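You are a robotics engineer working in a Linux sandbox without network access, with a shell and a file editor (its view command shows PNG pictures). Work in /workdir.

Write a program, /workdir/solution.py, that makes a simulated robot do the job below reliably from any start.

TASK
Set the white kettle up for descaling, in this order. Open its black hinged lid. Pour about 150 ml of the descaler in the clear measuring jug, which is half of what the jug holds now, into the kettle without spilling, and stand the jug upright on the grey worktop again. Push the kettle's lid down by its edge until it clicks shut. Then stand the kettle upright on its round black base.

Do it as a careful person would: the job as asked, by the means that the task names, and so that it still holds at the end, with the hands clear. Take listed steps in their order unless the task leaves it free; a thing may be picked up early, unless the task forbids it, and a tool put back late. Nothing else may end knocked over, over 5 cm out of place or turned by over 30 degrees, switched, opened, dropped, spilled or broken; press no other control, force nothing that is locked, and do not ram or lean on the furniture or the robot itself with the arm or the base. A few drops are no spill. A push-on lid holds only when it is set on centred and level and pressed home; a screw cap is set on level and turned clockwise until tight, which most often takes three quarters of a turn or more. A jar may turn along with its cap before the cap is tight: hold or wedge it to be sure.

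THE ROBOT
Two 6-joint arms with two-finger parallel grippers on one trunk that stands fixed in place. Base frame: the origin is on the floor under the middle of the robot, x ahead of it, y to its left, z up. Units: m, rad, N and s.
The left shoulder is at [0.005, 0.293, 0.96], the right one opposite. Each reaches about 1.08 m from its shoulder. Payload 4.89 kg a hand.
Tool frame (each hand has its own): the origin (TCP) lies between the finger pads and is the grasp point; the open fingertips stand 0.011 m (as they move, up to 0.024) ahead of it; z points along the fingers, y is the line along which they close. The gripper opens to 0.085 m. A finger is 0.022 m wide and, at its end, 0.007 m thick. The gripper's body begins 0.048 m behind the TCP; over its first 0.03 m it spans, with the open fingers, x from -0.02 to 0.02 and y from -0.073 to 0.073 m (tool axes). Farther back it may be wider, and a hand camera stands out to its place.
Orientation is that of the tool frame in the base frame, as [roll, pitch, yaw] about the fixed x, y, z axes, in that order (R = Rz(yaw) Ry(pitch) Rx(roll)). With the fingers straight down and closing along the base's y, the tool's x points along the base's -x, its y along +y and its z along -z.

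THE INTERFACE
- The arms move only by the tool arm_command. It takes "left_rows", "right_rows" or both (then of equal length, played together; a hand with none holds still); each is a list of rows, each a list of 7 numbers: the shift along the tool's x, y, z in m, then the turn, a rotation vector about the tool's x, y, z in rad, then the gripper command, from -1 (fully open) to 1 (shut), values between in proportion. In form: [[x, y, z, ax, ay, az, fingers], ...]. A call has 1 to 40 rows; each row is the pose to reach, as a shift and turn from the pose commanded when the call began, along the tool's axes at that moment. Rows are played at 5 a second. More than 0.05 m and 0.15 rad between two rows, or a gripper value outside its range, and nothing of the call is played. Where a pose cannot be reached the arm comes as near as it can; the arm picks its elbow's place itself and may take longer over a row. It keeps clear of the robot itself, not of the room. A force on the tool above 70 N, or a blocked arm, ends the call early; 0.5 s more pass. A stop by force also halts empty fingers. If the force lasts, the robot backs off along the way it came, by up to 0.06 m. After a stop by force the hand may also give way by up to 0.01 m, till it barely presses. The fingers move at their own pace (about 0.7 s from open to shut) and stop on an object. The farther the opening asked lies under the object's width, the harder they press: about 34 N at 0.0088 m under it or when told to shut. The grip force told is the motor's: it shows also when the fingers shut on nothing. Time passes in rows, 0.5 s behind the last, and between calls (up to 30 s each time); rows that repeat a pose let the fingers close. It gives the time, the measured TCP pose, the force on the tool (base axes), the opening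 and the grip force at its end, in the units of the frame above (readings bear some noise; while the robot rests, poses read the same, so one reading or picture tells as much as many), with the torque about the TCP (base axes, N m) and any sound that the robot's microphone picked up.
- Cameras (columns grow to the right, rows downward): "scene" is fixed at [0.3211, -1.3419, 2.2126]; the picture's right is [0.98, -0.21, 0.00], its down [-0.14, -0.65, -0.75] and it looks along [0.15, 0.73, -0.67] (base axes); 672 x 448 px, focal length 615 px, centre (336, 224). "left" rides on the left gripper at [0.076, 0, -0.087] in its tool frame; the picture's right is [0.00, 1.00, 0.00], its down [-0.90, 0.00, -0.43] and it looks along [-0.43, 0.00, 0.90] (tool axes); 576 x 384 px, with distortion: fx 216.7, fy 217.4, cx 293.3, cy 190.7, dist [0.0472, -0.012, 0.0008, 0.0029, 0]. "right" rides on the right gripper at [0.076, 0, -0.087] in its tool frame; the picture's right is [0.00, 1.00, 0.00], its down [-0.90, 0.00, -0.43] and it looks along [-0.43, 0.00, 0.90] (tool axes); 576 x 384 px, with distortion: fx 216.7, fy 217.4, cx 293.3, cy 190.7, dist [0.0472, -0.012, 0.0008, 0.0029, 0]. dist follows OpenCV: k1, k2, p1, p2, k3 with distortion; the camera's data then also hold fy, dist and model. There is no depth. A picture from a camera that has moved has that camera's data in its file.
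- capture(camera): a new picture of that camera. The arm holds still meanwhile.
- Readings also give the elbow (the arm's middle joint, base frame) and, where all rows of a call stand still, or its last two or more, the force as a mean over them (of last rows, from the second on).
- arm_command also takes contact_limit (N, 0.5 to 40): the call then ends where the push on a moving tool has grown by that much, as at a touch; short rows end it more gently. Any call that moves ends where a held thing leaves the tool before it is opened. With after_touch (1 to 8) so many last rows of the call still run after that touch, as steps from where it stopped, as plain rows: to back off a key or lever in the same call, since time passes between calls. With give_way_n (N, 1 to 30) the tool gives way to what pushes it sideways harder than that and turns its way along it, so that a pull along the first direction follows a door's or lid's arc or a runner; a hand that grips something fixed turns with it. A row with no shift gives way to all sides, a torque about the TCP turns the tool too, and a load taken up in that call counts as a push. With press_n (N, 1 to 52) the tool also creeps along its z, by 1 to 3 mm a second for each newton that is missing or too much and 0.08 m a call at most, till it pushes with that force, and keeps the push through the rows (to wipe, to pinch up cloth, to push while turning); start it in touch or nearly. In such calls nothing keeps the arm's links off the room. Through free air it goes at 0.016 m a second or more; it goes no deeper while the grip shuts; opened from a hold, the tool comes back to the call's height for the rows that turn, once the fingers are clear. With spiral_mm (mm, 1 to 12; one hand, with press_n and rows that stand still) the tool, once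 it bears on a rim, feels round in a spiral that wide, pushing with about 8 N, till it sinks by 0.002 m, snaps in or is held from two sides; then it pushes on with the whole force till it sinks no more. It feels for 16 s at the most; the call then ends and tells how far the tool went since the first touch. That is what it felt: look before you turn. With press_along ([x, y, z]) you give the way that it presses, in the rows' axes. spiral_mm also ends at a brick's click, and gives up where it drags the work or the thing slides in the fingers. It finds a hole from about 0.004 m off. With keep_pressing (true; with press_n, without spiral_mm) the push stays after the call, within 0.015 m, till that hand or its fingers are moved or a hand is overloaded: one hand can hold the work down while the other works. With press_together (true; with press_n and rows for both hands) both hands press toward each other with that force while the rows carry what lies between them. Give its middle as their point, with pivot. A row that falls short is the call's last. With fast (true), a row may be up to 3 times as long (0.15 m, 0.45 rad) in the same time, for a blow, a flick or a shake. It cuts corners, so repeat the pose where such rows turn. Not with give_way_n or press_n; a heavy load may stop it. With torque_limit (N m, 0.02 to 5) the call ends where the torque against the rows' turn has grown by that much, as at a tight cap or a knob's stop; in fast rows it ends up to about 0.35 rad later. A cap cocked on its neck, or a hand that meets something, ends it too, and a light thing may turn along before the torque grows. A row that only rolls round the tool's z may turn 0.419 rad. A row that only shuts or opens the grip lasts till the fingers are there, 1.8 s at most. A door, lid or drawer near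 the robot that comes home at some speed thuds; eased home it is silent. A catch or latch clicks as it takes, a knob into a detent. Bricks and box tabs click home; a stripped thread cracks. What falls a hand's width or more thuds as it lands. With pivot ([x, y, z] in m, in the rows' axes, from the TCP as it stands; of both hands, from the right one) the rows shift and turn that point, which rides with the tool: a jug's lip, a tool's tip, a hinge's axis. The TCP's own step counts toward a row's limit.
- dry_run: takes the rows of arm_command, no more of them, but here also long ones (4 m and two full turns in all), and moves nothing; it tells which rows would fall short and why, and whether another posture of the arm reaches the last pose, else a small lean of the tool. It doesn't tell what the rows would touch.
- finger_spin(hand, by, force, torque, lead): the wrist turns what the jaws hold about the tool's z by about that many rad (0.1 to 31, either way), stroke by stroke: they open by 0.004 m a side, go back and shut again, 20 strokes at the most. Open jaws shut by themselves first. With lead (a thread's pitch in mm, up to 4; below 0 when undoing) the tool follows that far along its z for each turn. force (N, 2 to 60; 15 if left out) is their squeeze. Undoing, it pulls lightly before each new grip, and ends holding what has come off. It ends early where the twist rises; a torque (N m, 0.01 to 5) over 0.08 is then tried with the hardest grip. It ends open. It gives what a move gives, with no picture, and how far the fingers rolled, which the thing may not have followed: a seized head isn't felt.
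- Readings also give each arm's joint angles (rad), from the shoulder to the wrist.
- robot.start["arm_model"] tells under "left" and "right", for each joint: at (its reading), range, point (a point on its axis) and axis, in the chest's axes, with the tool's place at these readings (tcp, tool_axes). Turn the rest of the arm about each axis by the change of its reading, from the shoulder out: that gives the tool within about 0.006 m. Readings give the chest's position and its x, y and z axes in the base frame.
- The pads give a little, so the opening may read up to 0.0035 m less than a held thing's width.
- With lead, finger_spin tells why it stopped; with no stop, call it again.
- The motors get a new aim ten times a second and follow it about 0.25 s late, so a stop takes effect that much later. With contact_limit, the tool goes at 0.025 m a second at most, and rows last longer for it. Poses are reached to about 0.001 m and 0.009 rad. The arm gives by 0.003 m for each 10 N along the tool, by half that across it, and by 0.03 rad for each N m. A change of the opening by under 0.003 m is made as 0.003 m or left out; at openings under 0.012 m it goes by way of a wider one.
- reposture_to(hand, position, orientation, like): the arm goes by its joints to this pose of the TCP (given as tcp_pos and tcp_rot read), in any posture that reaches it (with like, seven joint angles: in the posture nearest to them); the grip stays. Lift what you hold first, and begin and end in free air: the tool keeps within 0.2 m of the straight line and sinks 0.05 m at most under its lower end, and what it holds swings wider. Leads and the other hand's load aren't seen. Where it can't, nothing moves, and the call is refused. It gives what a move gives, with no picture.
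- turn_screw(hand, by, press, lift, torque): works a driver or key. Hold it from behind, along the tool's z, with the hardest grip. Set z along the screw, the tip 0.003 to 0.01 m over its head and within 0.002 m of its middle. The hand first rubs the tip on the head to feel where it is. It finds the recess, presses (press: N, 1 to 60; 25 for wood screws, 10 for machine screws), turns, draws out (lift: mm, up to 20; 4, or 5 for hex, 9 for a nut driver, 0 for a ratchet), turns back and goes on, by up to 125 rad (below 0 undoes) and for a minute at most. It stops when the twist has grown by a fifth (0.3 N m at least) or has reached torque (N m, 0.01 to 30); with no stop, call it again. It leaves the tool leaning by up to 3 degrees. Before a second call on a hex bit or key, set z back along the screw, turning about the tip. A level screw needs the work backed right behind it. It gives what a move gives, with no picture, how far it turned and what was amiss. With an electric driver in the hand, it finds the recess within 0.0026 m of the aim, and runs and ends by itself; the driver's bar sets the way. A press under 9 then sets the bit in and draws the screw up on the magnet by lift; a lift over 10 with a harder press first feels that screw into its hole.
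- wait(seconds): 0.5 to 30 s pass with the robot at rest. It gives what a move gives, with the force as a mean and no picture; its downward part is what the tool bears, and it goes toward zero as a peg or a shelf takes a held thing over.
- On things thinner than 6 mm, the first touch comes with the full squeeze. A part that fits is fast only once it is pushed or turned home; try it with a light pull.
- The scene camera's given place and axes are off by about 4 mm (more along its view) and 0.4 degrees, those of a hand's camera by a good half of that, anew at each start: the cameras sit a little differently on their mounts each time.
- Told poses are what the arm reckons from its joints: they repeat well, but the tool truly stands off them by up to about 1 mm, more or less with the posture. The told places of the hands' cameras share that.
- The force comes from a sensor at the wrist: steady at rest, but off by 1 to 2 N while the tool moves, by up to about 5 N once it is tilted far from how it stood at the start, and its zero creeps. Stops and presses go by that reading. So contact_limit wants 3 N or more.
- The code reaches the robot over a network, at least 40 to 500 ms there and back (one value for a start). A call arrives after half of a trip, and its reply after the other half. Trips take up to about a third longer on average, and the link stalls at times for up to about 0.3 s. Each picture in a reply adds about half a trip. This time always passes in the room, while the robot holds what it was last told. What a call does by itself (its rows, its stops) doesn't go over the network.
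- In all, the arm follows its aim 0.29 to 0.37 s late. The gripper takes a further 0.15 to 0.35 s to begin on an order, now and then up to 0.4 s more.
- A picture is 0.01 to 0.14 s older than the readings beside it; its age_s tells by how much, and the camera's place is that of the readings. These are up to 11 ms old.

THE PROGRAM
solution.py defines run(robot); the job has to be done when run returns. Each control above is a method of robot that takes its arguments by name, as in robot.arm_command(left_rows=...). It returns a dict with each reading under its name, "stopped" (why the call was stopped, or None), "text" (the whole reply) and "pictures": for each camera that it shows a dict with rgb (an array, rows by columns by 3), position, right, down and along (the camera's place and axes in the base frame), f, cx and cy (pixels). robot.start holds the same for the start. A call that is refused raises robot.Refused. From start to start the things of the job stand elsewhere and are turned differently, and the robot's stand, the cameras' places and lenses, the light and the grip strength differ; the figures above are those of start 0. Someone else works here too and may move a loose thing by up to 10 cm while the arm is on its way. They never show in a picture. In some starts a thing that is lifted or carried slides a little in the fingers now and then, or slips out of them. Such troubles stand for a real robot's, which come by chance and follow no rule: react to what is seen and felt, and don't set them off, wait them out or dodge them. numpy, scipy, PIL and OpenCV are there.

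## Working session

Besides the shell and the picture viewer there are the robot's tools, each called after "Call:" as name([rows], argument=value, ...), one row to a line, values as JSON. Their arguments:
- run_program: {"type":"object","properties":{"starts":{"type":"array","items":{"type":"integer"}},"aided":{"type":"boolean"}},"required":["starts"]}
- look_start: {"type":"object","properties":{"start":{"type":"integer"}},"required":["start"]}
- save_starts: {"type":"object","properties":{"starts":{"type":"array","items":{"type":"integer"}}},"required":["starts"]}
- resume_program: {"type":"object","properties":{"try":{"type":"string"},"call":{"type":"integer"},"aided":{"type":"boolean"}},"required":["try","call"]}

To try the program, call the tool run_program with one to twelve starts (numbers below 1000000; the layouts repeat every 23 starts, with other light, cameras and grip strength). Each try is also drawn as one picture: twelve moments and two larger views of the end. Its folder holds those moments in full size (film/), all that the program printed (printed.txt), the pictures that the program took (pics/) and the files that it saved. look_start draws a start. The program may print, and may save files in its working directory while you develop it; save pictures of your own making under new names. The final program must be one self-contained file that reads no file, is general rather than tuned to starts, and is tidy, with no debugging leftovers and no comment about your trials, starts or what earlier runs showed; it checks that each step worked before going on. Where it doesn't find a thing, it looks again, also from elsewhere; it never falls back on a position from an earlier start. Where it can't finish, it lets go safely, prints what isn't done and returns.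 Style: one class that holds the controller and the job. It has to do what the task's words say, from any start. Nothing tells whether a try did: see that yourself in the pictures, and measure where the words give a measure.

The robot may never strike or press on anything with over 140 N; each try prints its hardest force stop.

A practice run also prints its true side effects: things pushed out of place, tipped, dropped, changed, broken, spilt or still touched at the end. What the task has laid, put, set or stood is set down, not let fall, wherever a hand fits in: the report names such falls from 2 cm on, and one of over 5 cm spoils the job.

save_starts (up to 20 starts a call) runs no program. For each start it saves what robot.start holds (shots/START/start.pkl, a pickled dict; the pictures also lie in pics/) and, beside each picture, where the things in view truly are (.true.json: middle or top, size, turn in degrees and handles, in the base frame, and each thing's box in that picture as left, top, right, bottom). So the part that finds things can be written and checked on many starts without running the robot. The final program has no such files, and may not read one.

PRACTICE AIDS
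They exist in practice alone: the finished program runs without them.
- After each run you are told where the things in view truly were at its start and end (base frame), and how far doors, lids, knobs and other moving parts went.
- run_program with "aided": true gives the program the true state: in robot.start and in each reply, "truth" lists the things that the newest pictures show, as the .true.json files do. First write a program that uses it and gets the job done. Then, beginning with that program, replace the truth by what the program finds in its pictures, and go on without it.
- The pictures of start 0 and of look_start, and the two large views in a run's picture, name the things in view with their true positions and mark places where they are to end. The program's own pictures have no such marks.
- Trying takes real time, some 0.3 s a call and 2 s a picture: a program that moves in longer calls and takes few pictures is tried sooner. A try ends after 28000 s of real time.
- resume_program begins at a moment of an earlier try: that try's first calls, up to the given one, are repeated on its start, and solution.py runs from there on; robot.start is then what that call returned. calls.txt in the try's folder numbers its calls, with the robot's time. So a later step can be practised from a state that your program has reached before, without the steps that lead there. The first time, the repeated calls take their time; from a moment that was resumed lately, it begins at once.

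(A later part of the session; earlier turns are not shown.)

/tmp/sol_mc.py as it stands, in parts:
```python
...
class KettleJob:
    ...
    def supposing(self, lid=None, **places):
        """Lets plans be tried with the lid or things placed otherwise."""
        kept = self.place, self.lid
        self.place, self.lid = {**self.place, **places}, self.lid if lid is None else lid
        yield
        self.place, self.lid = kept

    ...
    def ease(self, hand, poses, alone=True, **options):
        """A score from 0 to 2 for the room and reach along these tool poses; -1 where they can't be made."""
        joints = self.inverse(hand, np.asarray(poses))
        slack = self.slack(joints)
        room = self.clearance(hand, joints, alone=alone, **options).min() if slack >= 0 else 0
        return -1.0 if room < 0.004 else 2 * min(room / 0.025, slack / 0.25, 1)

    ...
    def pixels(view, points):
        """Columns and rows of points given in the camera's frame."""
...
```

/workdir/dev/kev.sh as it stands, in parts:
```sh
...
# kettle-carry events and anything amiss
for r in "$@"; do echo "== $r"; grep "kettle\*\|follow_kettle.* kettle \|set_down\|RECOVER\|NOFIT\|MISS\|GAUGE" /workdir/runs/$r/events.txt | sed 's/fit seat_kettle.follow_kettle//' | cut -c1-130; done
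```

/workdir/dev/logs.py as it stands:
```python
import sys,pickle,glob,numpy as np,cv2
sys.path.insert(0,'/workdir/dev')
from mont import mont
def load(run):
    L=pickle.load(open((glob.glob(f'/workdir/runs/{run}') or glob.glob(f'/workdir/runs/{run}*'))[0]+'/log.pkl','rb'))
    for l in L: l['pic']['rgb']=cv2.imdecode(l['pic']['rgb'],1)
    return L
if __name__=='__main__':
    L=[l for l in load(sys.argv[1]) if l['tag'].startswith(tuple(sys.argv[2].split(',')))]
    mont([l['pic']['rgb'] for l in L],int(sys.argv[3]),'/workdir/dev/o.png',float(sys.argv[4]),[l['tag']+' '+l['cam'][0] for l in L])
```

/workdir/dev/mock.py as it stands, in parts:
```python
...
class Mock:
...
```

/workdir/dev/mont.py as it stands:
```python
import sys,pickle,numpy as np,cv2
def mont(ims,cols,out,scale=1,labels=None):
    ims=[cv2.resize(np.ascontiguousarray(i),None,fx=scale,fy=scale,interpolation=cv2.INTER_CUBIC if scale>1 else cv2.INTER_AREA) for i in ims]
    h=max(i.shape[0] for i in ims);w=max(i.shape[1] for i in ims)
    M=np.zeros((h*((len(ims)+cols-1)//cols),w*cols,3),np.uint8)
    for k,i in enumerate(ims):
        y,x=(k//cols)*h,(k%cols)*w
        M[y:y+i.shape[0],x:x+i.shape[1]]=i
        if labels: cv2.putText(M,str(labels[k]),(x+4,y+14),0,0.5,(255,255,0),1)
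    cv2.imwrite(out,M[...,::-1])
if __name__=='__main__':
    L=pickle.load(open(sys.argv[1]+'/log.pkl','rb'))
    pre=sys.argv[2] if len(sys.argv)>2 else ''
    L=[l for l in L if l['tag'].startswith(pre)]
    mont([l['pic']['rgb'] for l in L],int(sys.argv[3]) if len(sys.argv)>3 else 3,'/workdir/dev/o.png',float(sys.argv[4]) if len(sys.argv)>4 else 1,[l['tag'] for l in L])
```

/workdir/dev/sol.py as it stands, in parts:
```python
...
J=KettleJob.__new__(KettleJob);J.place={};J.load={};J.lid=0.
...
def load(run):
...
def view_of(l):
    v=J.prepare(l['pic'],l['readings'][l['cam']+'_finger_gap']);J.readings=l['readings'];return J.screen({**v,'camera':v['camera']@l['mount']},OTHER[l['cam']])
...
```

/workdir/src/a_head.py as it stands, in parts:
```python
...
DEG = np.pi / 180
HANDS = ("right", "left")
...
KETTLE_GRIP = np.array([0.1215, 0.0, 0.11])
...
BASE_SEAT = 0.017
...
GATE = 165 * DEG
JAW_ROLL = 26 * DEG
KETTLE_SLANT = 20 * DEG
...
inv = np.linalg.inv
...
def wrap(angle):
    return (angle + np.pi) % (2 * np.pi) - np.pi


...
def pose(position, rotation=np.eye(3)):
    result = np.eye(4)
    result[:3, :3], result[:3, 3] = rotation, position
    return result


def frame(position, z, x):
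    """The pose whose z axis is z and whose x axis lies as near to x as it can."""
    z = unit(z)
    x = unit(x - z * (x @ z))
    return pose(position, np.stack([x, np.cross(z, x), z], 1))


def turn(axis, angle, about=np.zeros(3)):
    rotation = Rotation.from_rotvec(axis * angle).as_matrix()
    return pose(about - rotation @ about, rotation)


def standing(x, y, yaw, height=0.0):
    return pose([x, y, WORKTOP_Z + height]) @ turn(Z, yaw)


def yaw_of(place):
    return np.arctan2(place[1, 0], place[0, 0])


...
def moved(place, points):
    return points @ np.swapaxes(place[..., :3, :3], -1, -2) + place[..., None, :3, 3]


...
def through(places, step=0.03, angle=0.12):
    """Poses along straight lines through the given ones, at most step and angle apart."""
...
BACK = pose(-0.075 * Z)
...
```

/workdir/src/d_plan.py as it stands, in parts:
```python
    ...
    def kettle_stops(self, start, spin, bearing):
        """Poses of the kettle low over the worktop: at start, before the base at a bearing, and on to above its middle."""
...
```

Call:
run_program(starts=[82,85,105,108,92,99], aided=true)

```text
start 82: the program ran to its end; ended at 411 s after 179 calls; force stops 0; side effects: kettle is still touched; picture: runs/046_start82/film.png
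truly, at the start (base frame, m): kettle lid middle [0.436, -0.038, 1.109], turned to -0.0 degrees (shut 0.0, open 82.0); measuring jug middle [0.431, 0.192, 0.982], turned -23.0 degrees; kettle middle [0.464, -0.039, 1.008], turned -1.0 degrees; sink unit worktop top [0.649, -0.025, 0.91], turned -90.0 degrees; kettle base top [0.85, -0.078, 0.927], turned 11.0 degrees; kettle switch middle [0.487, -0.136, 0.932], turned to -0.0 degrees (shut 0.0, open 14.0)
truly, at the end (base frame, m): kettle lid middle [0.866, -0.035, 1.137], turned to -0.0 degrees (shut 0.0, open 82.0); measuring jug middle [0.43, 0.19, 0.982], turned -24.0 degrees; kettle middle [0.883, -0.059, 1.036], turned -60.0 degrees; sink unit worktop top [0.649, -0.025, 0.91], turned -90.0 degrees; kettle base cord middle [0.915, -0.048, 0.956]; kettle switch middle [0.814, -0.127, 0.957], turned to 0.0 degrees (shut 0.0, open 14.0); kettle plug middle [0.949, 0.01, 1.08], turned -90.0 degrees; kettle base middle [0.872, -0.031, 0.921], turned 148.0 degrees; washing-up liquid middle [0.891, 0.215, 1.022], turned -80.0 degrees; top left spares cabinet drawer middle [0.875, -0.504, 0.941], slid to 0.0 (shut 0.0, open 0.117); crumpled cloth middle [0.723, 0.171, 0.942], turned -150.0 degrees; middle left spares cabinet drawer middle [0.875, -0.504, 0.873], slid to 0.0 (shut 0.0, open 0.117)
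truly, parts that move: kettle lid turns from 0 (shut) to 82 (open) degrees: -0 at the start, -0 to 82 on the way, -0 at the end; kettle switch turns from 0 (shut) to 14 (open) degrees: -0 at the start, -0 to -0 on the way, 0 at the end; top sink unit drawer slides from 0 (shut) to 475 (open) mm: 0 at the start, 0 to 0 on the way, 0 at the end; tap spout turns from 0 (shut) to 60 (open) degrees: 0 at the start, 0 to 0 on the way, 0 at the end; tap lever turns from 0 (shut) to 40 (open) degrees: -0 at the start, -0 to -0 on the way, -0 at the end; top left spares cabinet drawer slides from 0 (shut) to 117 (open) mm: 0 at the start, 0 to 0 on the way, 0 at the end; middle left spares cabinet drawer slides from 0 (shut) to 117 (open) mm: 0 at the start, 0 to 0 on the way, 0 at the end; bottom left spares cabinet drawer slides from 0 (shut) to 117 (open) mm: 0 at the start, 0 to 0 on the way, 0 at the end
Trouble at 145 s: the jug is sliding out of the fingers.
Poured 146 ml of 292 ml.
Trouble at 404 s: something holds the kettle back.
Trouble at 411 s: no way to set the kettle down.
Trouble at 411 s: no way to set the kettle down.
Trouble at 411 s: no way to set the kettle down.
Trouble at 411 s: no way to set the kettle down.
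Not done: standing the kettle on its base.

start 85: the program ran to its end; ended at 548 s after 225 calls; force stops 0; side effects: none; picture: runs/046_start85/film.png
truly, at the start (base frame, m): kettle lid middle [0.535, -0.199, 1.109], turned to -0.0 degrees (shut 0.0, open 82.0); measuring jug middle [0.525, 0.055, 0.982], turned -86.0 degrees; kettle middle [0.532, -0.171, 1.008], turned 97.0 degrees; sink unit worktop top [0.699, -0.075, 0.91], turned -90.0 degrees; kettle base top [0.876, -0.101, 0.927], turned -2.0 degrees
truly, at the end (base frame, m): kettle lid middle [0.908, -0.077, 1.129], turned to -0.0 degrees (shut 0.0, open 82.0); measuring jug middle [0.525, 0.054, 0.982], turned -85.0 degrees; kettle middle [0.924, -0.106, 1.03], turned -68.0 degrees; sink unit worktop top [0.699, -0.075, 0.91], turned -90.0 degrees
truly, parts that move: kettle lid turns from 0 (shut) to 82 (open) degrees: -0 at the start, -0 to 82 on the way, -0 at the end; kettle switch turns from 0 (shut) to 14 (open) degrees: -0 at the start, -0 to -0 on the way, 0 at the end; top sink unit drawer slides from 0 (shut) to 475 (open) mm: 0 at the start, 0 to 0 on the way, 0 at the end; second sink unit drawer slides from 0 (shut) to 475 (open) mm: 0 at the start, 0 to 0 on the way, 0 at the end; tap spout turns from 0 (shut) to 60 (open) degrees: 0 at the start, 0 to 0 on the way, 0 at the end; top left spares cabinet drawer slides from 0 (shut) to 117 (open) mm: 0 at the start, 0 to 0 on the way, 0 at the end; middle left spares cabinet drawer slides from 0 (shut) to 117 (open) mm: 0 at the start, 0 to 0 on the way, 0 at the end; bottom left spares cabinet drawer slides from 0 (shut) to 117 (open) mm: 0 at the start, 0 to 0 on the way, 0 at the end
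Poured 146 ml of 298 ml.
Trouble at 317 s: something holds the kettle back.
Trouble at 342 s: the right arm didn't get there: it fell short.
Trouble at 400 s: no way to carry the kettle on.
Done.

start 105: the program ran to its end; ended at 364 s after 148 calls; force stops 0; side effects: none; picture: runs/046_start105/film.png
truly, at the start (base frame, m): kettle lid middle [0.436, -0.038, 1.109], turned to -0.0 degrees (shut 0.0, open 82.0); measuring jug middle [0.431, 0.192, 0.982], turned -23.0 degrees; kettle middle [0.464, -0.039, 1.008], turned -1.0 degrees; sink unit worktop top [0.649, -0.025, 0.91], turned -90.0 degrees; kettle base top [0.85, -0.078, 0.927], turned 11.0 degrees; kettle switch middle [0.487, -0.136, 0.932], turned to -0.0 degrees (shut 0.0, open 14.0)
truly, at the end (base frame, m): kettle lid middle [0.86, -0.034, 1.13], turned to -0.0 degrees (shut 0.0, open 82.0); measuring jug middle [0.431, 0.192, 0.982], turned -23.0 degrees; kettle middle [0.874, -0.059, 1.03], turned -63.0 degrees; sink unit worktop top [0.649, -0.025, 0.91], turned -90.0 degrees
truly, parts that move: kettle lid turns from 0 (shut) to 82 (open) degrees: -0 at the start, -0 to 82 on the way, -0 at the end; kettle switch turns from 0 (shut) to 14 (open) degrees: -0 at the start, -0 to -0 on the way, 0 at the end; top sink unit drawer slides from 0 (shut) to 475 (open) mm: 0 at the start, 0 to 0 on the way, 0 at the end; tap spout turns from 0 (shut) to 60 (open) degrees: 0 at the start, 0 to 0 on the way, 0 at the end; tap lever turns from 0 (shut) to 40 (open) degrees: -0 at the start, -0 to -0 on the way, -0 at the end; top left spares cabinet drawer slides from 0 (shut) to 117 (open) mm: 0 at the start, 0 to 0 on the way, 0 at the end; middle left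 spares cabinet drawer slides from 0 (shut) to 117 (open) mm: 0 at the start, 0 to 0 on the way, 0 at the end; bottom left spares cabinet drawer slides from 0 (shut) to 117 (open) mm: 0 at the start, 0 to 0 on the way, 0 at the end
Poured 148 ml of 294 ml.
Trouble at 318 s: the kettle isn't seen to sit on its base.
Done.

start 108: the program ran to its end; ended at 288 s after 135 calls; force stops 0; side effects: kettle is still touched; picture: runs/046_start108/film.png
truly, at the start (base frame, m): kettle lid middle [0.535, -0.199, 1.109], turned to -0.0 degrees (shut 0.0, open 82.0); measuring jug middle [0.525, 0.055, 0.982], turned -86.0 degrees; kettle middle [0.532, -0.171, 1.008], turned 98.0 degrees; sink unit worktop top [0.699, -0.075, 0.91], turned -90.0 degrees; kettle base top [0.876, -0.1, 0.927], turned -2.0 degrees
truly, at the end (base frame, m): kettle lid middle [0.914, -0.096, 1.14], turned to -0.0 degrees (shut 0.0, open 82.0); measuring jug middle [0.525, 0.055, 0.982], turned -84.0 degrees; kettle middle [0.924, -0.12, 1.039], turned -52.0 degrees; sink unit worktop top [0.699, -0.075, 0.91], turned -90.0 degrees; kettle base cord middle [0.936, -0.094, 0.957]; kettle plug middle [0.999, -0.04, 1.08], turned -90.0 degrees; kettle base middle [0.922, -0.083, 0.921], turned 105.0 degrees; washing-up liquid middle [0.941, 0.165, 1.022], turned -80.0 degrees; crumpled cloth middle [0.773, 0.121, 0.942], turned -150.0 degrees; middle left spares cabinet drawer middle [0.925, -0.554, 0.873], slid to 0.0 (shut 0.0, open 0.117)
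truly, parts that move: kettle lid turns from 0 (shut) to 82 (open) degrees: -0 at the start, -0 to 81.9 on the way, -0 at the end; kettle switch turns from 0 (shut) to 14 (open) degrees: -0 at the start, -0 to -0 on the way, -0 at the end; top sink unit drawer slides from 0 (shut) to 475 (open) mm: 0 at the start, 0 to 0 on the way, 0 at the end; second sink unit drawer slides from 0 (shut) to 475 (open) mm: 0 at the start, 0 to 0 on the way, 0 at the end; tap spout turns from 0 (shut) to 60 (open) degrees: 0 at the start, 0 to 0 on the way, 0 at the end; top left spares cabinet drawer slides from 0 (shut) to 117 (open) mm: 0 at the start, 0 to 0 on the way, 0 at the end; middle left spares cabinet drawer slides from 0 (shut) to 117 (open) mm: 0 at the start, 0 to 0 on the way, 0 at the end; bottom left spares cabinet drawer slides from 0 (shut) to 117 (open) mm: 0 at the start, 0 to 0 on the way, 0 at the end
Poured 152 ml of 306 ml.
Trouble at 278 s: no way to carry the kettle on.
Trouble at 286 s: no way to set the kettle down.
Trouble at 287 s: no way to set the kettle down.
Trouble at 288 s: no way to set the kettle down.
Trouble at 288 s: no way to set the kettle down.
Not done: standing the kettle on its base.

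start 92: the program ran to its end; ended at 293 s after 135 calls; force stops 0; side effects: none; picture: runs/046_start92/film.png
truly, at the start (base frame, m): kettle lid middle [0.527, -0.05, 1.109], turned to -0.0 degrees (shut 0.0, open 82.0); measuring jug middle [0.464, 0.215, 0.982], turned 87.0 degrees; kettle middle [0.535, -0.077, 1.008], turned -73.0 degrees; sink unit worktop top [0.649, -0.025, 0.91], turned -90.0 degrees; kettle base top [0.818, -0.075, 0.927], turned -155.0 degrees; kettle switch middle [0.45, -0.128, 0.932], turned to -0.0 degrees (shut 0.0, open 14.0)
truly, at the end (base frame, m): kettle lid middle [0.814, -0.077, 1.125], turned to -0.0 degrees (shut 0.0, open 82.0); measuring jug middle [0.474, 0.21, 0.982], turned 37.0 degrees; kettle middle [0.812, -0.105, 1.024], turned -94.0 degrees; sink unit worktop top [0.649, -0.025, 0.91], turned -90.0 degrees
truly, parts that move: kettle lid turns from 0 (shut) to 82 (open) degrees: -0 at the start, -0 to 82 on the way, -0 at the end; kettle switch turns from 0 (shut) to 14 (open) degrees: -0 at the start, -0 to -0 on the way, 0 at the end; top sink unit drawer slides from 0 (shut) to 475 (open) mm: 0 at the start, 0 to 0 on the way, 0 at the end; tap spout turns from 0 (shut) to 60 (open) degrees: 0 at the start, 0 to 0 on the way, 0 at the end; tap lever turns from 0 (shut) to 40 (open) degrees: -0 at the start, -0 to -0 on the way, -0 at the end; second sink unit drawer slides from 0 (shut) to 475 (open) mm: 0 at the start, 0 to 0 on the way, 0 at the end; top left spares cabinet drawer slides from 0 (shut) to 117 (open) mm: 0 at the start, 0 to 0 on the way, 0 at the end; middle left spares cabinet drawer slides from 0 (shut) to 117 (open) mm: 0 at the start, 0 to 0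 on the way, 0 at the end
Poured 148 ml of 296 ml.
Done.

start 99: the program ran to its end; ended at 325 s after 135 calls; force stops 0; side effects: none; picture: runs/046_start99/film.png
truly, at the start (base frame, m): kettle lid middle [0.43, -0.189, 1.109], turned to -0.0 degrees (shut 0.0, open 82.0); measuring jug middle [0.45, 0.258, 0.982], turned 116.0 degrees; kettle middle [0.426, -0.161, 1.008], turned 100.0 degrees; sink unit worktop top [0.649, 0.025, 0.91], turned -90.0 degrees; kettle base top [0.856, -0.039, 0.927], turned 90.0 degrees; kettle switch middle [0.517, -0.121, 0.932], turned to -0.0 degrees (shut 0.0, open 14.0)
truly, at the end (base frame, m): kettle lid middle [0.857, -0.042, 1.125], turned to -0.0 degrees (shut 0.0, open 82.0); measuring jug middle [0.45, 0.258, 0.982], turned 115.0 degrees; kettle middle [0.861, -0.069, 1.024], turned -82.0 degrees; sink unit worktop top [0.649, 0.025, 0.91], turned -90.0 degrees
truly, parts that move: kettle lid turns from 0 (shut) to 82 (open) degrees: -0 at the start, -0 to 82 on the way, -0 at the end; kettle switch turns from 0 (shut) to 14 (open) degrees: -0 at the start, -0 to -0 on the way, 0 at the end; top sink unit drawer slides from 0 (shut) to 475 (open) mm: 0 at the start, 0 to 0 on the way, 0 at the end; tap spout turns from 0 (shut) to 60 (open) degrees: 0 at the start, 0 to 0 on the way, 0 at the end; tap lever turns from 0 (shut) to 40 (open) degrees: -0 at the start, -0 to -0 on the way, -0 at the end
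Poured 154 ml of 304 ml.
Done.
```

```bash
cd /workdir; for r in 046_start82 046_start85 046_start105 046_start108; do echo == $r; awk '/kettle\*/{f=1} f' runs/$r/events.txt | grep -v "^ \[" | sed 's/fit seat_kettle.follow_kettle//' | cut -c1-150; done
```

```text
== 046_start82
  366  53 kettle* q0.53/130 mv [2 4 -2|1.5 -0.6 -0.4] err [1 3 0|1.1 -0.5 -2.3] gap38.4/28
  366  53 base q0.73/80 mv [-2 0 -1|-0.1 0.2 -0.2] err [0 0 -1|-0.1 0.2 -18.1]
  370  55 kettle* q0.47/131 mv [0 2 -4|-0.6 0.1 -0.7] err [-1 3 -2|0.6 0.6 -2.0] gap39.2/28
  370  55 base q0.48/72 mv [-1 -1 -1|-0.0 -0.1 -0.1] err [-1 1 -1|-0.0 -0.0 -18.2]
  377  57 kettle* q0.45/127 mv [2 -12 -5|-1.2 -1.2 3.3] err [0 -5 0|0.1 -0.7 0.7] gap39.6/27
  377  57 base q0.41/41 mv [2 1 -1|-0.0 -0.0 0.7] err [-1 0 -1|-0.0 -0.0 -17.5]
  383  59 kettle* q0.48/125 mv [3 -28 1|-4.9 0.2 9.0] err [1 3 -2|1.3 -0.8 -1.6] gap40.0/28
  383  59 base q0.48/31 mv [18 10 0|0.0 0.0 -1.9] err [-1 2 0|0.0 -0.0 -19.4]
  388  61 kettle* q0.44/124 mv [-3 -20 4|-4.4 1.3 4.5] err [-1 -7 1|-1.3 -0.2 0.3] gap40.0/28
  388  61 base q0.48/28 mv [-8 22 0|-0.0 -0.0 0.9] err [-1 1 0|-0.0 -0.0 -18.5]
  392  63 kettle* q0.45/126 mv [3 -2 -4|-0.5 -1.2 0.0] err [-1 -8 0|-1.6 -0.4 0.4] gap40.0/28
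  392  63 base q0.52/28 mv [-5 15 0|-0.0 0.0 -0.0] err [-1 1 0|-0.0 0.0 -18.5]
  395 touch carry seat_kettle short 4.5 [  1.4  -3.4 -14.6]
  395  65 kettle* q0.47/126 mv [1 -5 -2|0.4 -0.8 2.2] err [-1 -6 0|-1.3 -0.4 -0.0] gap40.0/28
  395  65 base q0.48/27 mv [0 0 0|0.0 -0.0 0.7] err [-1 1 0|0.0 -0.0 -17.8]
  398  67 kettle* q0.48/126 mv [1 -9 -1|-0.7 -0.6 1.5] err [-1 -8 0|-2.1 -0.3 0.0] gap40.0/28
  398  67 base q0.46/29 mv [0 1 0|0.0 0.0 0.4] err [-1 2 0|0.0 0.0 -17.5]
  401 touch carry seat_kettle short 11.7 [  0.8  -3.5 -14.8]
  401  69 kettle* q0.47/124 mv [-1 0 -1|0.4 0.1 1.8] err [-1 -9 0|-2.1 -0.1 0.1] gap40.4/28
  401  69 base q0.46/29 mv [0 2 0|-0.0 -0.0 -0.4] err [-1 1 0|-0.0 -0.0 -17.9]
  404 touch carry seat_kettle short 11.1 [ -0.1  -3.7 -15.1]
  404 RECOVER
  411 RECOVER
  411 RECOVER
  411 RECOVER
  411 RECOVER
== 046_start85
  279  38 kettle* q0.51/147 mv [-3 -8 5|0.4 1.8 3.6] err [-1 -4 1|0.4 -0.2 1.0] gap36.9/37
  279  38 base q0.53/76 mv [0 -1 0|0.1 -0.1 0.1] err [-3 -1 0|-0.1 -0.1 -132.0]
  285  40 kettle* q0.48/144 mv [-2 15 1|1.5 1.2 -5.0] err [-2 1 1|-0.1 0.6 -1.5] gap36.9/37
  285  40 base q0.56/72 mv [0 -1 1|-0.1 -0.1 -3.0] err [-3 1 1|-0.1 0.1 -135.0]
  293  42 kettle* q0.41/133 mv [5 -4 -5|2.6 -1.8 5.7] err [3 1 -4|3.4 -1.4 2.9] gap36.9/36
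  293  42 base q0.57/42 mv [-2 1 1|0.0 -0.0 -1.6] err [-3 0 1|-0.0 -0.0 -136.6]
  300  44 kettle* q0.44/124 mv [-3 -4 3|-3.2 1.1 -2.1] err [-1 2 0|1.1 -0.1 -0.5] gap36.9/38
  300  44 base q0.54/32 mv [-19 17 -1|0.0 -0.0 -2.0] err [-2 -1 -1|-0.0 -0.0 -138.6]
  305  46 kettle* q0.45/126 mv [-3 -16 5|-3.4 1.0 3.7] err [-2 -6 2|-1.0 0.1 0.7] gap36.9/36
  305  46 base q0.47/32 mv [-15 11 0|-0.0 0.0 -1.1] err [-2 0 0|0.0 0.0 -139.7]
  309 touch carry seat_kettle short 5.1 [ -0.2   0.6 -14.3]
  309  48 kettle* q0.43/121 mv [-3 -20 3|-3.7 1.3 5.1] err [-6 -5 2|-1.1 0.3 -1.4] gap36.1/37
  309  48 base q0.47/28 mv [-7 -8 0|-0.0 -0.0 0.8] err [-2 -1 0|-0.0 0.0 -138.9]
  313 touch carry seat_kettle short 10.0 [ -2.9   1.8 -15.5]
  313  50 kettle* q0.42/124 mv [6 7 -3|1.6 -2.0 -0.4] err [0 -9 2|-1.4 -1.0 1.8] gap36.1/37
  313  50 base q0.60/23 mv [-7 -8 0|0.0 0.0 -1.9] err [-1 -1 0|0.0 -0.0 -140.8]
  317 touch carry seat_kettle short 14.3 [ -2.6   3.2 -16.2]
  317 RECOVER
  331 touch carry set_down short 28.3 [  1.6   1.1 -15. ]
  342 FOLLOW the right arm didn't get there: it fell short right from [[-0.26  0.46  2.07  3.74  0.95  0.19]] to [[-0.38  0.29  2.26  3.72  0.85  0.13
  342 RECOVER
  366 search survey/look 53 base q0.47/80 err [-2 -2 0|0.0 0.0 -28.0]
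  366 search survey/look 53 kettle q0.45/354 err [-1 -2 0|0.0 0.0 0.8]
  366 search survey/look 53 jug q0.50/300 err [1 1 0|0.0 0.0 -0.8]
  366 lid 0 q0.05/49 -0.0
  378 fit take/reach_for 54 kettle q0.64/55 mv [0 4 1|-0.0 -0.0 -2.3] err [-1 2 1|-0.0 -0.0 -1.5]
  395  56 kettle* q0.47/132 mv [-4 -2 4|0.4 2.1 1.0] err [-1 0 0|0.4 -0.2 -1.1] gap36.9/37
  395  56 base q0.59/52 mv [-2 1 1|-0.0 0.0 -2.8] err [-2 0 1|-0.0 0.0 -30.8]
  400  58 kettle* q0.49/113 mv [2 6 -1|1.8 -0.5 -0.6] err [1 1 0|1.2 -0.9 -0.4] gap36.9/37
  400  58 base q0.43/64 mv [-1 0 1|-0.1 -0.0 -1.7] err [-3 1 1|-0.1 -0.0 -32.5]
  400 RECOVER
  416 touch carry set_down short 23.9 [  1.7   2.6 -12.1]
  445 search survey/look 61 base q0.52/96 err [-1 -3 0|-0.0 -0.0 -179.8]
  445 search survey/look 61 kettle q0.41/364 err [0 0 0|0.0 0.0 0.4]
  445 search survey/look 61 jug q0.49/300 err [0 0 0|0.0 0.0 -0.7]
  445 lid 0 q0.08/67 -0.0
  466 fit take/reach_for 62 kettle q0.61/55 mv [0 2 1|-0.0 -0.1 -2.4] err [0 2 1|-0.0 -0.1 -2.1]
  482  64 kettle* q0.50/109 mv [-4 4 5|2.9 2.4 -0.5] err [-2 4 1|2.5 0.1 -2.6] gap36.9/34
  482  64 base q0.51/56 mv [-1 1 0|0.1 0.0 1.1] err [0 -3 0|0.0 -0.1 -178.8]
  486  66 kettle* q0.45/120 mv [2 10 -2|1.1 -0.8 -1.8] err [1 3 -1|1.7 -0.8 -0.9] gap37.2/34
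  486  66 base q0.48/62 mv [0 -1 0|0.1 -0.0 -0.8] err [0 -2 0|-0.0 -0.2 -179.6]
  495  68 kettle* q0.47/127 mv [-4 -2 3|-1.5 1.0 -1.7] err [-3 0 2|-0.0 0.3 -2.7] gap37.2/34
  495  68 base q0.34/33 mv [12 -4 -1|-0.0 -0.0 4.0] err [-12 2 -1|-0.0 0.0 -175.6]
  502  70 kettle* q0.46/127 mv [1 0 -1|0.0 -0.2 1.1] err [-1 5 1|0.6 0.2 -2.8] gap37.2/34
  502  70 base q0.46/29 mv [-12 5 0|-0.0 0.0 -0.9] err [1 -3 0|0.0 0.0 -176.6]
  506  72 kettle* q0.45/126 mv [0 -12 1|-2.3 0.1 3.8] err [-2 2 1|-0.0 0.5 -2.1] gap37.2/34
  506  72 base q0.44/30 mv [0 0 -1|0.0 0.0 -0.4] err [1 -3 -1|0.0 -0.0 -177.0]
  510  74 kettle* q0.45/127 mv [-1 -12 1|-1.9 -0.2 2.5] err [-3 0 2|-0.2 0.2 -2.4] gap37.2/34
  510  74 base q0.45/28 mv [-2 -1 0|0.0 -0.0 0.5] err [1 -3 0|-0.0 -0.0 -176.4]
  514  76 kettle* q0.45/127 mv [2 -8 0|-2.8 -0.8 1.8] err [-2 -1 2|-1.0 -0.3 -2.9] gap37.2/34
  514  76 base q0.47/27 mv [-6 -3 0|0.0 -0.0 -0.3] err [2 -2 0|-0.0 -0.0 -176.7]
  517  78 kettle* q0.49/124 mv [1 -8 -1|-1.0 1.1 4.9] err [-1 5 1|0.4 0.5 -2.1] gap37.2/34
  517  78 base q0.50/26 mv [-1 0 0|0.0 0.0 0.0] err [2 -2 0|0.0 -0.0 -176.7]
  521  80 kettle* q0.46/126 mv [-1 -5 0|-0.7 0.2 1.9] err [-1 4 1|0.4 0.6 -1.1] gap37.2/35
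  521  80 base q0.52/26 mv [0 -3 0|-0.0 -0.0 1.2] err [1 -3 0|-0.0 0.0 -175.6]
  528 touch carry set_down short 28.9 [ -1.2   0.  -13.5]
  534  82 kettle q0.53/141 mv [0 -4 5|2.2 -2.6 2.3] err [-1 1 1|-0.3 -0.2 -1.4]
  534  82 base q0.46/29 mv [-1 -5 0|-0.0 -0.0 -0.6] err [1 -2 0|-0.0 0.0 -176.2]
== 046_start105
  273  38 kettle* q0.70/37 mv [9 2 -11|0.6 -4.4 0.7] err [1 0 0|0.7 -0.3 -0.8] gap42.2/22
  273  38 base q0.71/78 mv [2 -2 -2|0.2 0.1 1.9] err [1 0 -2|0.1 0.2 73.7]
  279  40 kettle* q0.43/112 mv [2 1 -4|-1.2 -1.4 -2.5] err [0 1 0|0.0 -0.1 -2.3] gap43.5/22
  279  40 base q0.50/69 mv [0 2 -2|-0.0 0.0 -0.7] err [0 0 -2|-0.1 0.0 73.0]
  286  42 kettle* q0.47/129 mv [2 -8 -5|-0.9 -0.6 2.6] err [-1 3 0|0.8 -0.1 -2.7] gap44.5/23
  286  42 base q0.43/34 mv [1 -3 -2|-0.0 0.0 -1.3] err [0 0 -2|-0.0 0.0 71.8]
  292  44 kettle* q0.49/124 mv [4 -35 3|-5.6 0.0 11.7] err [0 -3 0|-0.3 -0.6 -0.1] gap44.9/23
  292  44 base q0.49/29 mv [9 -17 -1|-0.0 0.0 -4.0] err [-1 1 -1|-0.0 -0.0 67.7]
  298  46 kettle* q0.44/124 mv [-1 -15 2|-1.5 1.0 5.9] err [1 0 -2|1.1 -0.5 0.2] gap44.9/23
  298  46 base q0.55/26 mv [23 9 0|-0.0 -0.0 1.8] err [-1 2 0|0.0 -0.0 69.5]
  302  48 kettle* q0.45/126 mv [3 5 -3|-1.1 -0.8 -2.5] err [2 5 -2|0.6 -0.3 -1.9] gap44.9/22
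  302  48 base q0.53/26 mv [15 6 0|0.0 -0.0 0.5] err [-1 2 0|0.0 0.0 70.0]
  306  50 kettle* q0.44/126 mv [1 0 -1|0.3 -0.5 0.2] err [2 6 -1|0.9 -0.4 -1.9] gap44.9/22
  306  50 base q0.51/26 mv [0 0 0|0.0 0.0 0.0] err [-1 2 0|0.0 0.0 70.0]
  313 touch carry set_down short 27.0 [ -1.9  -1.8 -10.3]
  318  52 kettle q0.48/144 mv [-5 -9 4|0.6 -0.4 2.5] err [-2 -2 0|-0.3 0.2 -0.7]
  318  52 base q0.49/30 mv [-2 0 -1|-0.0 0.0 -0.5] err [0 1 -1|-0.0 0.0 69.5]
  318 RECOVER
  354 search survey/look 55 base q0.52/82 err [-2 -1 0|0.0 0.0 -25.0]
  354 search survey/look 55 kettle q0.39/307 err [0 -3 -5|-0.9 0.6 -0.5]
  354 search survey/look 55 jug q0.41/273 err [-1 0 0|0.0 0.0 -0.6]
  354 lid 0 q0.08/39 -0.0
== 046_start108
  253  39 kettle* q0.54/111 mv [8 0 -10|1.0 -4.5 0.1] err [0 0 -1|1.3 -0.8 -1.2] gap42.0/21
  253  39 base q0.50/77 mv [-3 -2 -1|-0.1 -0.1 2.3] err [-2 0 -1|-0.2 -0.1 -51.5]
  258  41 kettle* q0.44/138 mv [3 5 -7|-0.9 -1.1 -2.2] err [-1 4 -1|0.8 0.0 -2.8] gap43.9/21
  258  41 base q0.42/78 mv [-1 0 1|-0.0 -0.1 2.6] err [-3 1 1|-0.0 -0.0 -48.9]
  264  43 kettle* q0.45/114 mv [3 -8 0|-1.1 -1.5 2.3] err [1 0 0|0.3 -1.0 -1.5] gap43.9/21
  264  43 base q0.46/43 mv [3 1 -1|-0.0 -0.1 0.2] err [-1 0 -1|-0.0 -0.1 -48.7]
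  270  45 kettle* q0.46/123 mv [1 -17 0|-2.4 -0.1 5.8] err [2 1 0|0.7 -1.3 -1.2] gap44.5/21
  270  45 base q0.55/26 mv [10 18 0|-0.0 -0.0 2.0] err [-3 1 0|-0.0 -0.0 -46.7]
  274  47 kettle* q0.44/122 mv [0 -15 3|-2.4 0.8 4.7] err [1 -8 1|-0.8 -1.1 1.6] gap44.5/21
  274  47 base q0.48/21 mv [10 19 0|-0.0 0.0 -0.9] err [-3 1 0|-0.0 0.0 -47.6]
  278  49 kettle* q0.45/119 mv [-1 -29 3|-5.2 0.8 7.8] err [-2 -8 1|-1.2 -0.7 0.3] gap44.5/21
  278  49 base q0.67/14 mv [-3 7 0|-0.0 -0.0 -0.2] err [-2 1 0|-0.0 0.0 -47.8]
  278 RECOVER
  286 RECOVER
  287 RECOVER
  288 RECOVER
  288 RECOVER
```

```bash
cd /workdir; cat > /tmp/t.py <<'EOF'
import sys;sys.path.insert(0,'/workdir/dev')
from sol import *
ims=[];lab=[]
for run,idx in ('046_start105',[3,4,5,37,51,53,54,55]),('046_start85',[3,4,5,37,51,52,53,81]):
    L=load(run)
    for i in idx:
        l=L[i];v=view_of(l);b=l['truth']['kettle base'];c=np.array(b.get('top') or b['centre'])+[0.02,0.01,0.04]
        p=moved(inv(v['camera']),c[None]);u,w=J.pixels(v,p);r=int(0.17*v['f']/p[0,2])
        im=cv2.getRectSubPix(v['rgb'],(2*r,2*r),(float(u[0]),float(w[0])))
        im=(255*(im/255.)**0.6).astype(np.uint8)
        ims.append(cv2.resize(im,(440,440),interpolation=cv2.INTER_CUBIC));lab.append('%s %d'%(run[-3:],i))
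mont(ims,4,'/workdir/dev/o.png',1,lab)
EOF
python3 /tmp/t.py
```

```text
(no output)
```

View /workdir/dev/o.png

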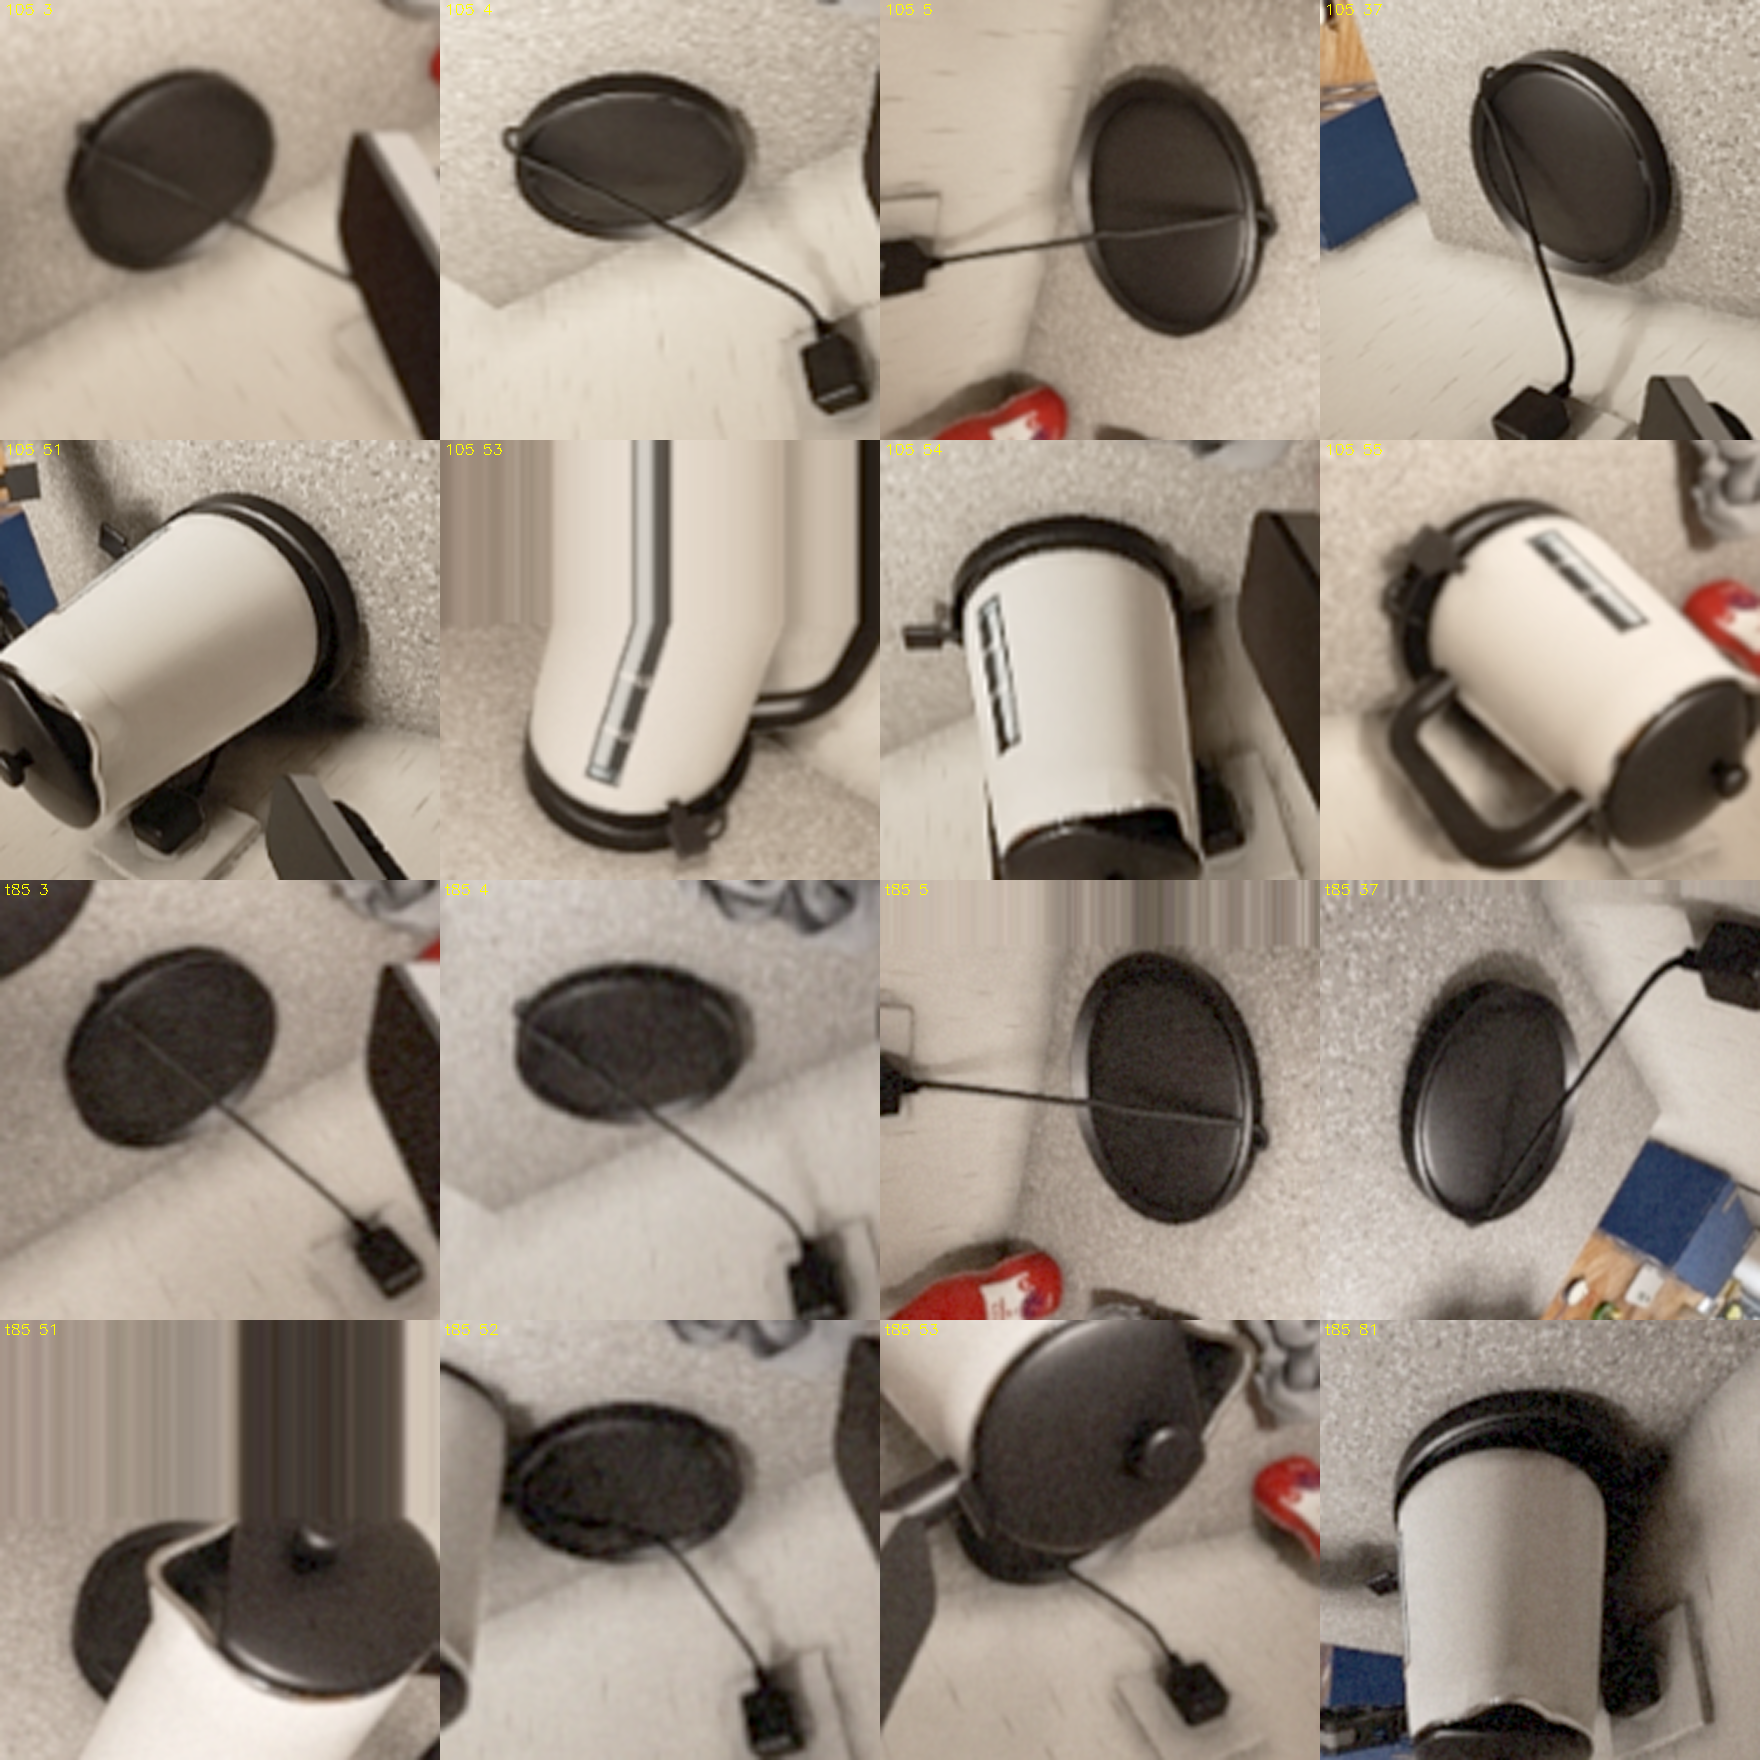

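```bash
cd /workdir; cat > /tmp/t.py <<'EOF'
import sys;sys.path.insert(0,'/workdir/dev')
from mock import *
import io,contextlib
class Stop(BaseException): pass
class D(Mocked):
    def seat_kettle(s): raise Stop
for seed in map(int,sys.argv[1:]):
    J=D(Mock(seed))
    with contextlib.redirect_stdout(io.StringIO()):
        try: J.run()
        except Stop: pass
    kettle=J.place['kettle'];print(seed,'kettle',kettle[:2,3].round(2),'%.0f'%(yaw_of(kettle)/DEG),'base',J.place['base'][:2,3].round(2))
    for hand, way, flip in itertools.product(HANDS, (1, -1), (1, -1)):
        level = frame(np.zeros(3), way * Y, flip * (Z * np.cos(JAW_ROLL) + X * np.sin(JAW_ROLL)))
        grip = pose(KETTLE_GRIP) @ turn(X, -way * KETTLE_SLANT) @ level @ pose(0.002 * Z)
        e0 = J.ease(hand, through([kettle @ grip @ BACK, kettle @ grip]), gap=0.052, near="kettle")
        if e0<0: continue
        out=[]
        for yaw in range(60,321,20):
            stops=J.kettle_stops(kettle,wrap(yaw*DEG-yaw_of(kettle)),GATE)
            e=J.ease(hand, through(stops, 0.04, 0.25) @ grip, gap=0.045, near="base", load=("kettle", inv(grip)))
            seated = standing(*stops[-1][:2, 3], yaw_of(stops[-1]), BASE_SEAT)
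            with J.supposing(kettle=seated): e=min(e,J.ease(hand, through([seated @ grip, seated @ grip @ BACK]), gap=0.052, near="kettle"))
            out.append('%d:%.1f'%(yaw,e) if e>=0 else '')
        print('   ',hand,way,flip,'%.1f |'%e0,*[o for o in out if o])
EOF
python3 /tmp/t.py 13 16 0 1 2 3 4 5 6 7 8 9 > /tmp/a.txt & python3 /tmp/t.py 10 11 12 14 15 17 18 19 20 21 22 > /tmp/b.txt; wait; cat /tmp/a.txt /tmp/b.txt | grep -v "|$"
```

```text
13 kettle [0.46 0.  ] -41 base [ 0.85 -0.08]
    right 1 -1 1.5 | 240:1.5 260:2.0 280:2.0 300:1.4
16 kettle [ 0.54 -0.2 ] -43 base [ 0.88 -0.1 ]
    right 1 -1 1.5 | 260:2.0 280:2.0 300:2.0
0 kettle [0.48 0.04] -73 base [ 0.82 -0.08]
    right 1 1 1.4 | 240:1.0 260:2.0 280:1.4
    right 1 -1 1.4 | 240:1.0 260:2.0 280:2.0 300:2.0
1 kettle [ 0.43 -0.15] -22 base [ 0.73 -0.2 ]
    right 1 -1 1.2 | 240:1.2 300:0.9
2 kettle [ 0.41 -0.16] 175 base [ 0.8  -0.19]
    right -1 1 0.7 | 160:1.2 180:1.5
    left 1 1 2.0 | 160:0.7
    left 1 -1 2.0 | 160:0.7 260:0.8
3 kettle [ 0.54 -0.12] -46 base [ 0.9  -0.21]
    right 1 -1 2.0 | 240:2.0 260:2.0 280:1.0
4 kettle [ 0.53 -0.07] -51 base [ 0.86 -0.02]
    right 1 -1 1.5 | 240:0.5 260:2.0 280:2.0 300:1.4
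5 kettle [ 0.51 -0.23] -171 base [ 0.83 -0.13]
    right -1 1 2.0 | 160:0.6 180:0.6
6 kettle [ 0.55 -0.11] -55 base [ 0.84 -0.24]
    right 1 -1 1.5 | 240:2.0 260:1.2
7 kettle [0.43 0.03] -21 base [ 0.86 -0.04]
    right 1 -1 2.0 | 240:0.8 260:2.0 280:2.0 300:1.4
8 kettle [ 0.53 -0.11] -107 base [ 0.8  -0.14]
    right 1 1 1.5 | 240:1.8 260:2.0 280:1.1
    right 1 -1 1.5 | 240:1.8 260:2.0 280:2.0
    right -1 1 1.8 | 180:1.3
9 kettle [ 0.51 -0.16] -43 base [ 0.85 -0.11]
    right 1 -1 1.4 | 240:2.0 260:2.0 280:2.0 300:1.1
10 kettle [ 0.51 -0.18] 98 base [ 0.79 -0.09]
    right -1 -1 1.5 | 80:0.4 120:1.0 140:1.9 160:1.9
11 kettle [ 0.46 -0.05] -153 base [ 0.84 -0.18]
    right -1 1 2.0 | 140:1.2 160:1.2
    left 1 1 1.4 | 240:0.7
    left 1 -1 1.4 | 240:0.7
12 kettle [ 0.55 -0.05] -88 base [ 0.83 -0.12]
    right 1 1 1.4 | 240:2.0 260:2.0 280:1.2
    right 1 -1 1.4 | 240:2.0 260:2.0 280:2.0 300:1.4
14 kettle [ 0.46 -0.09] -113 base [ 0.76 -0.18]
    right -1 1 2.0 | 180:1.6
15 kettle [ 0.56 -0.17] -53 base [ 0.79 -0.11]
17 kettle [ 0.52 -0.19] 98 base [ 0.78 -0.08]
18 kettle [ 0.56 -0.18] -44 base [ 0.82 -0.01]
    right 1 -1 1.8 | 260:2.0 280:2.0 300:2.0 320:1.8
19 kettle [ 0.48 -0.21] -121 base [ 0.82 -0.23]
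    right -1 1 1.5 | 160:1.2
20 kettle [ 0.57 -0.05] -81 base [ 0.81 -0.05]
    right 1 1 1.6 | 240:0.4 260:1.9 280:1.6 300:0.0
    right 1 -1 1.6 | 240:0.4 260:2.0 280:2.0 300:2.0
    left 1 -1 0.8 | 260:0.3 280:0.5
21 kettle [ 0.5  -0.11] -45 base [ 0.83 -0.22]
    right 1 -1 1.1 | 240:2.0 260:2.0
22 kettle [ 0.55 -0.07] -38 base [ 0.79 -0.  ]
    right 1 -1 2.0 | 260:2.0 280:2.0 300:2.0 320:2.0
```

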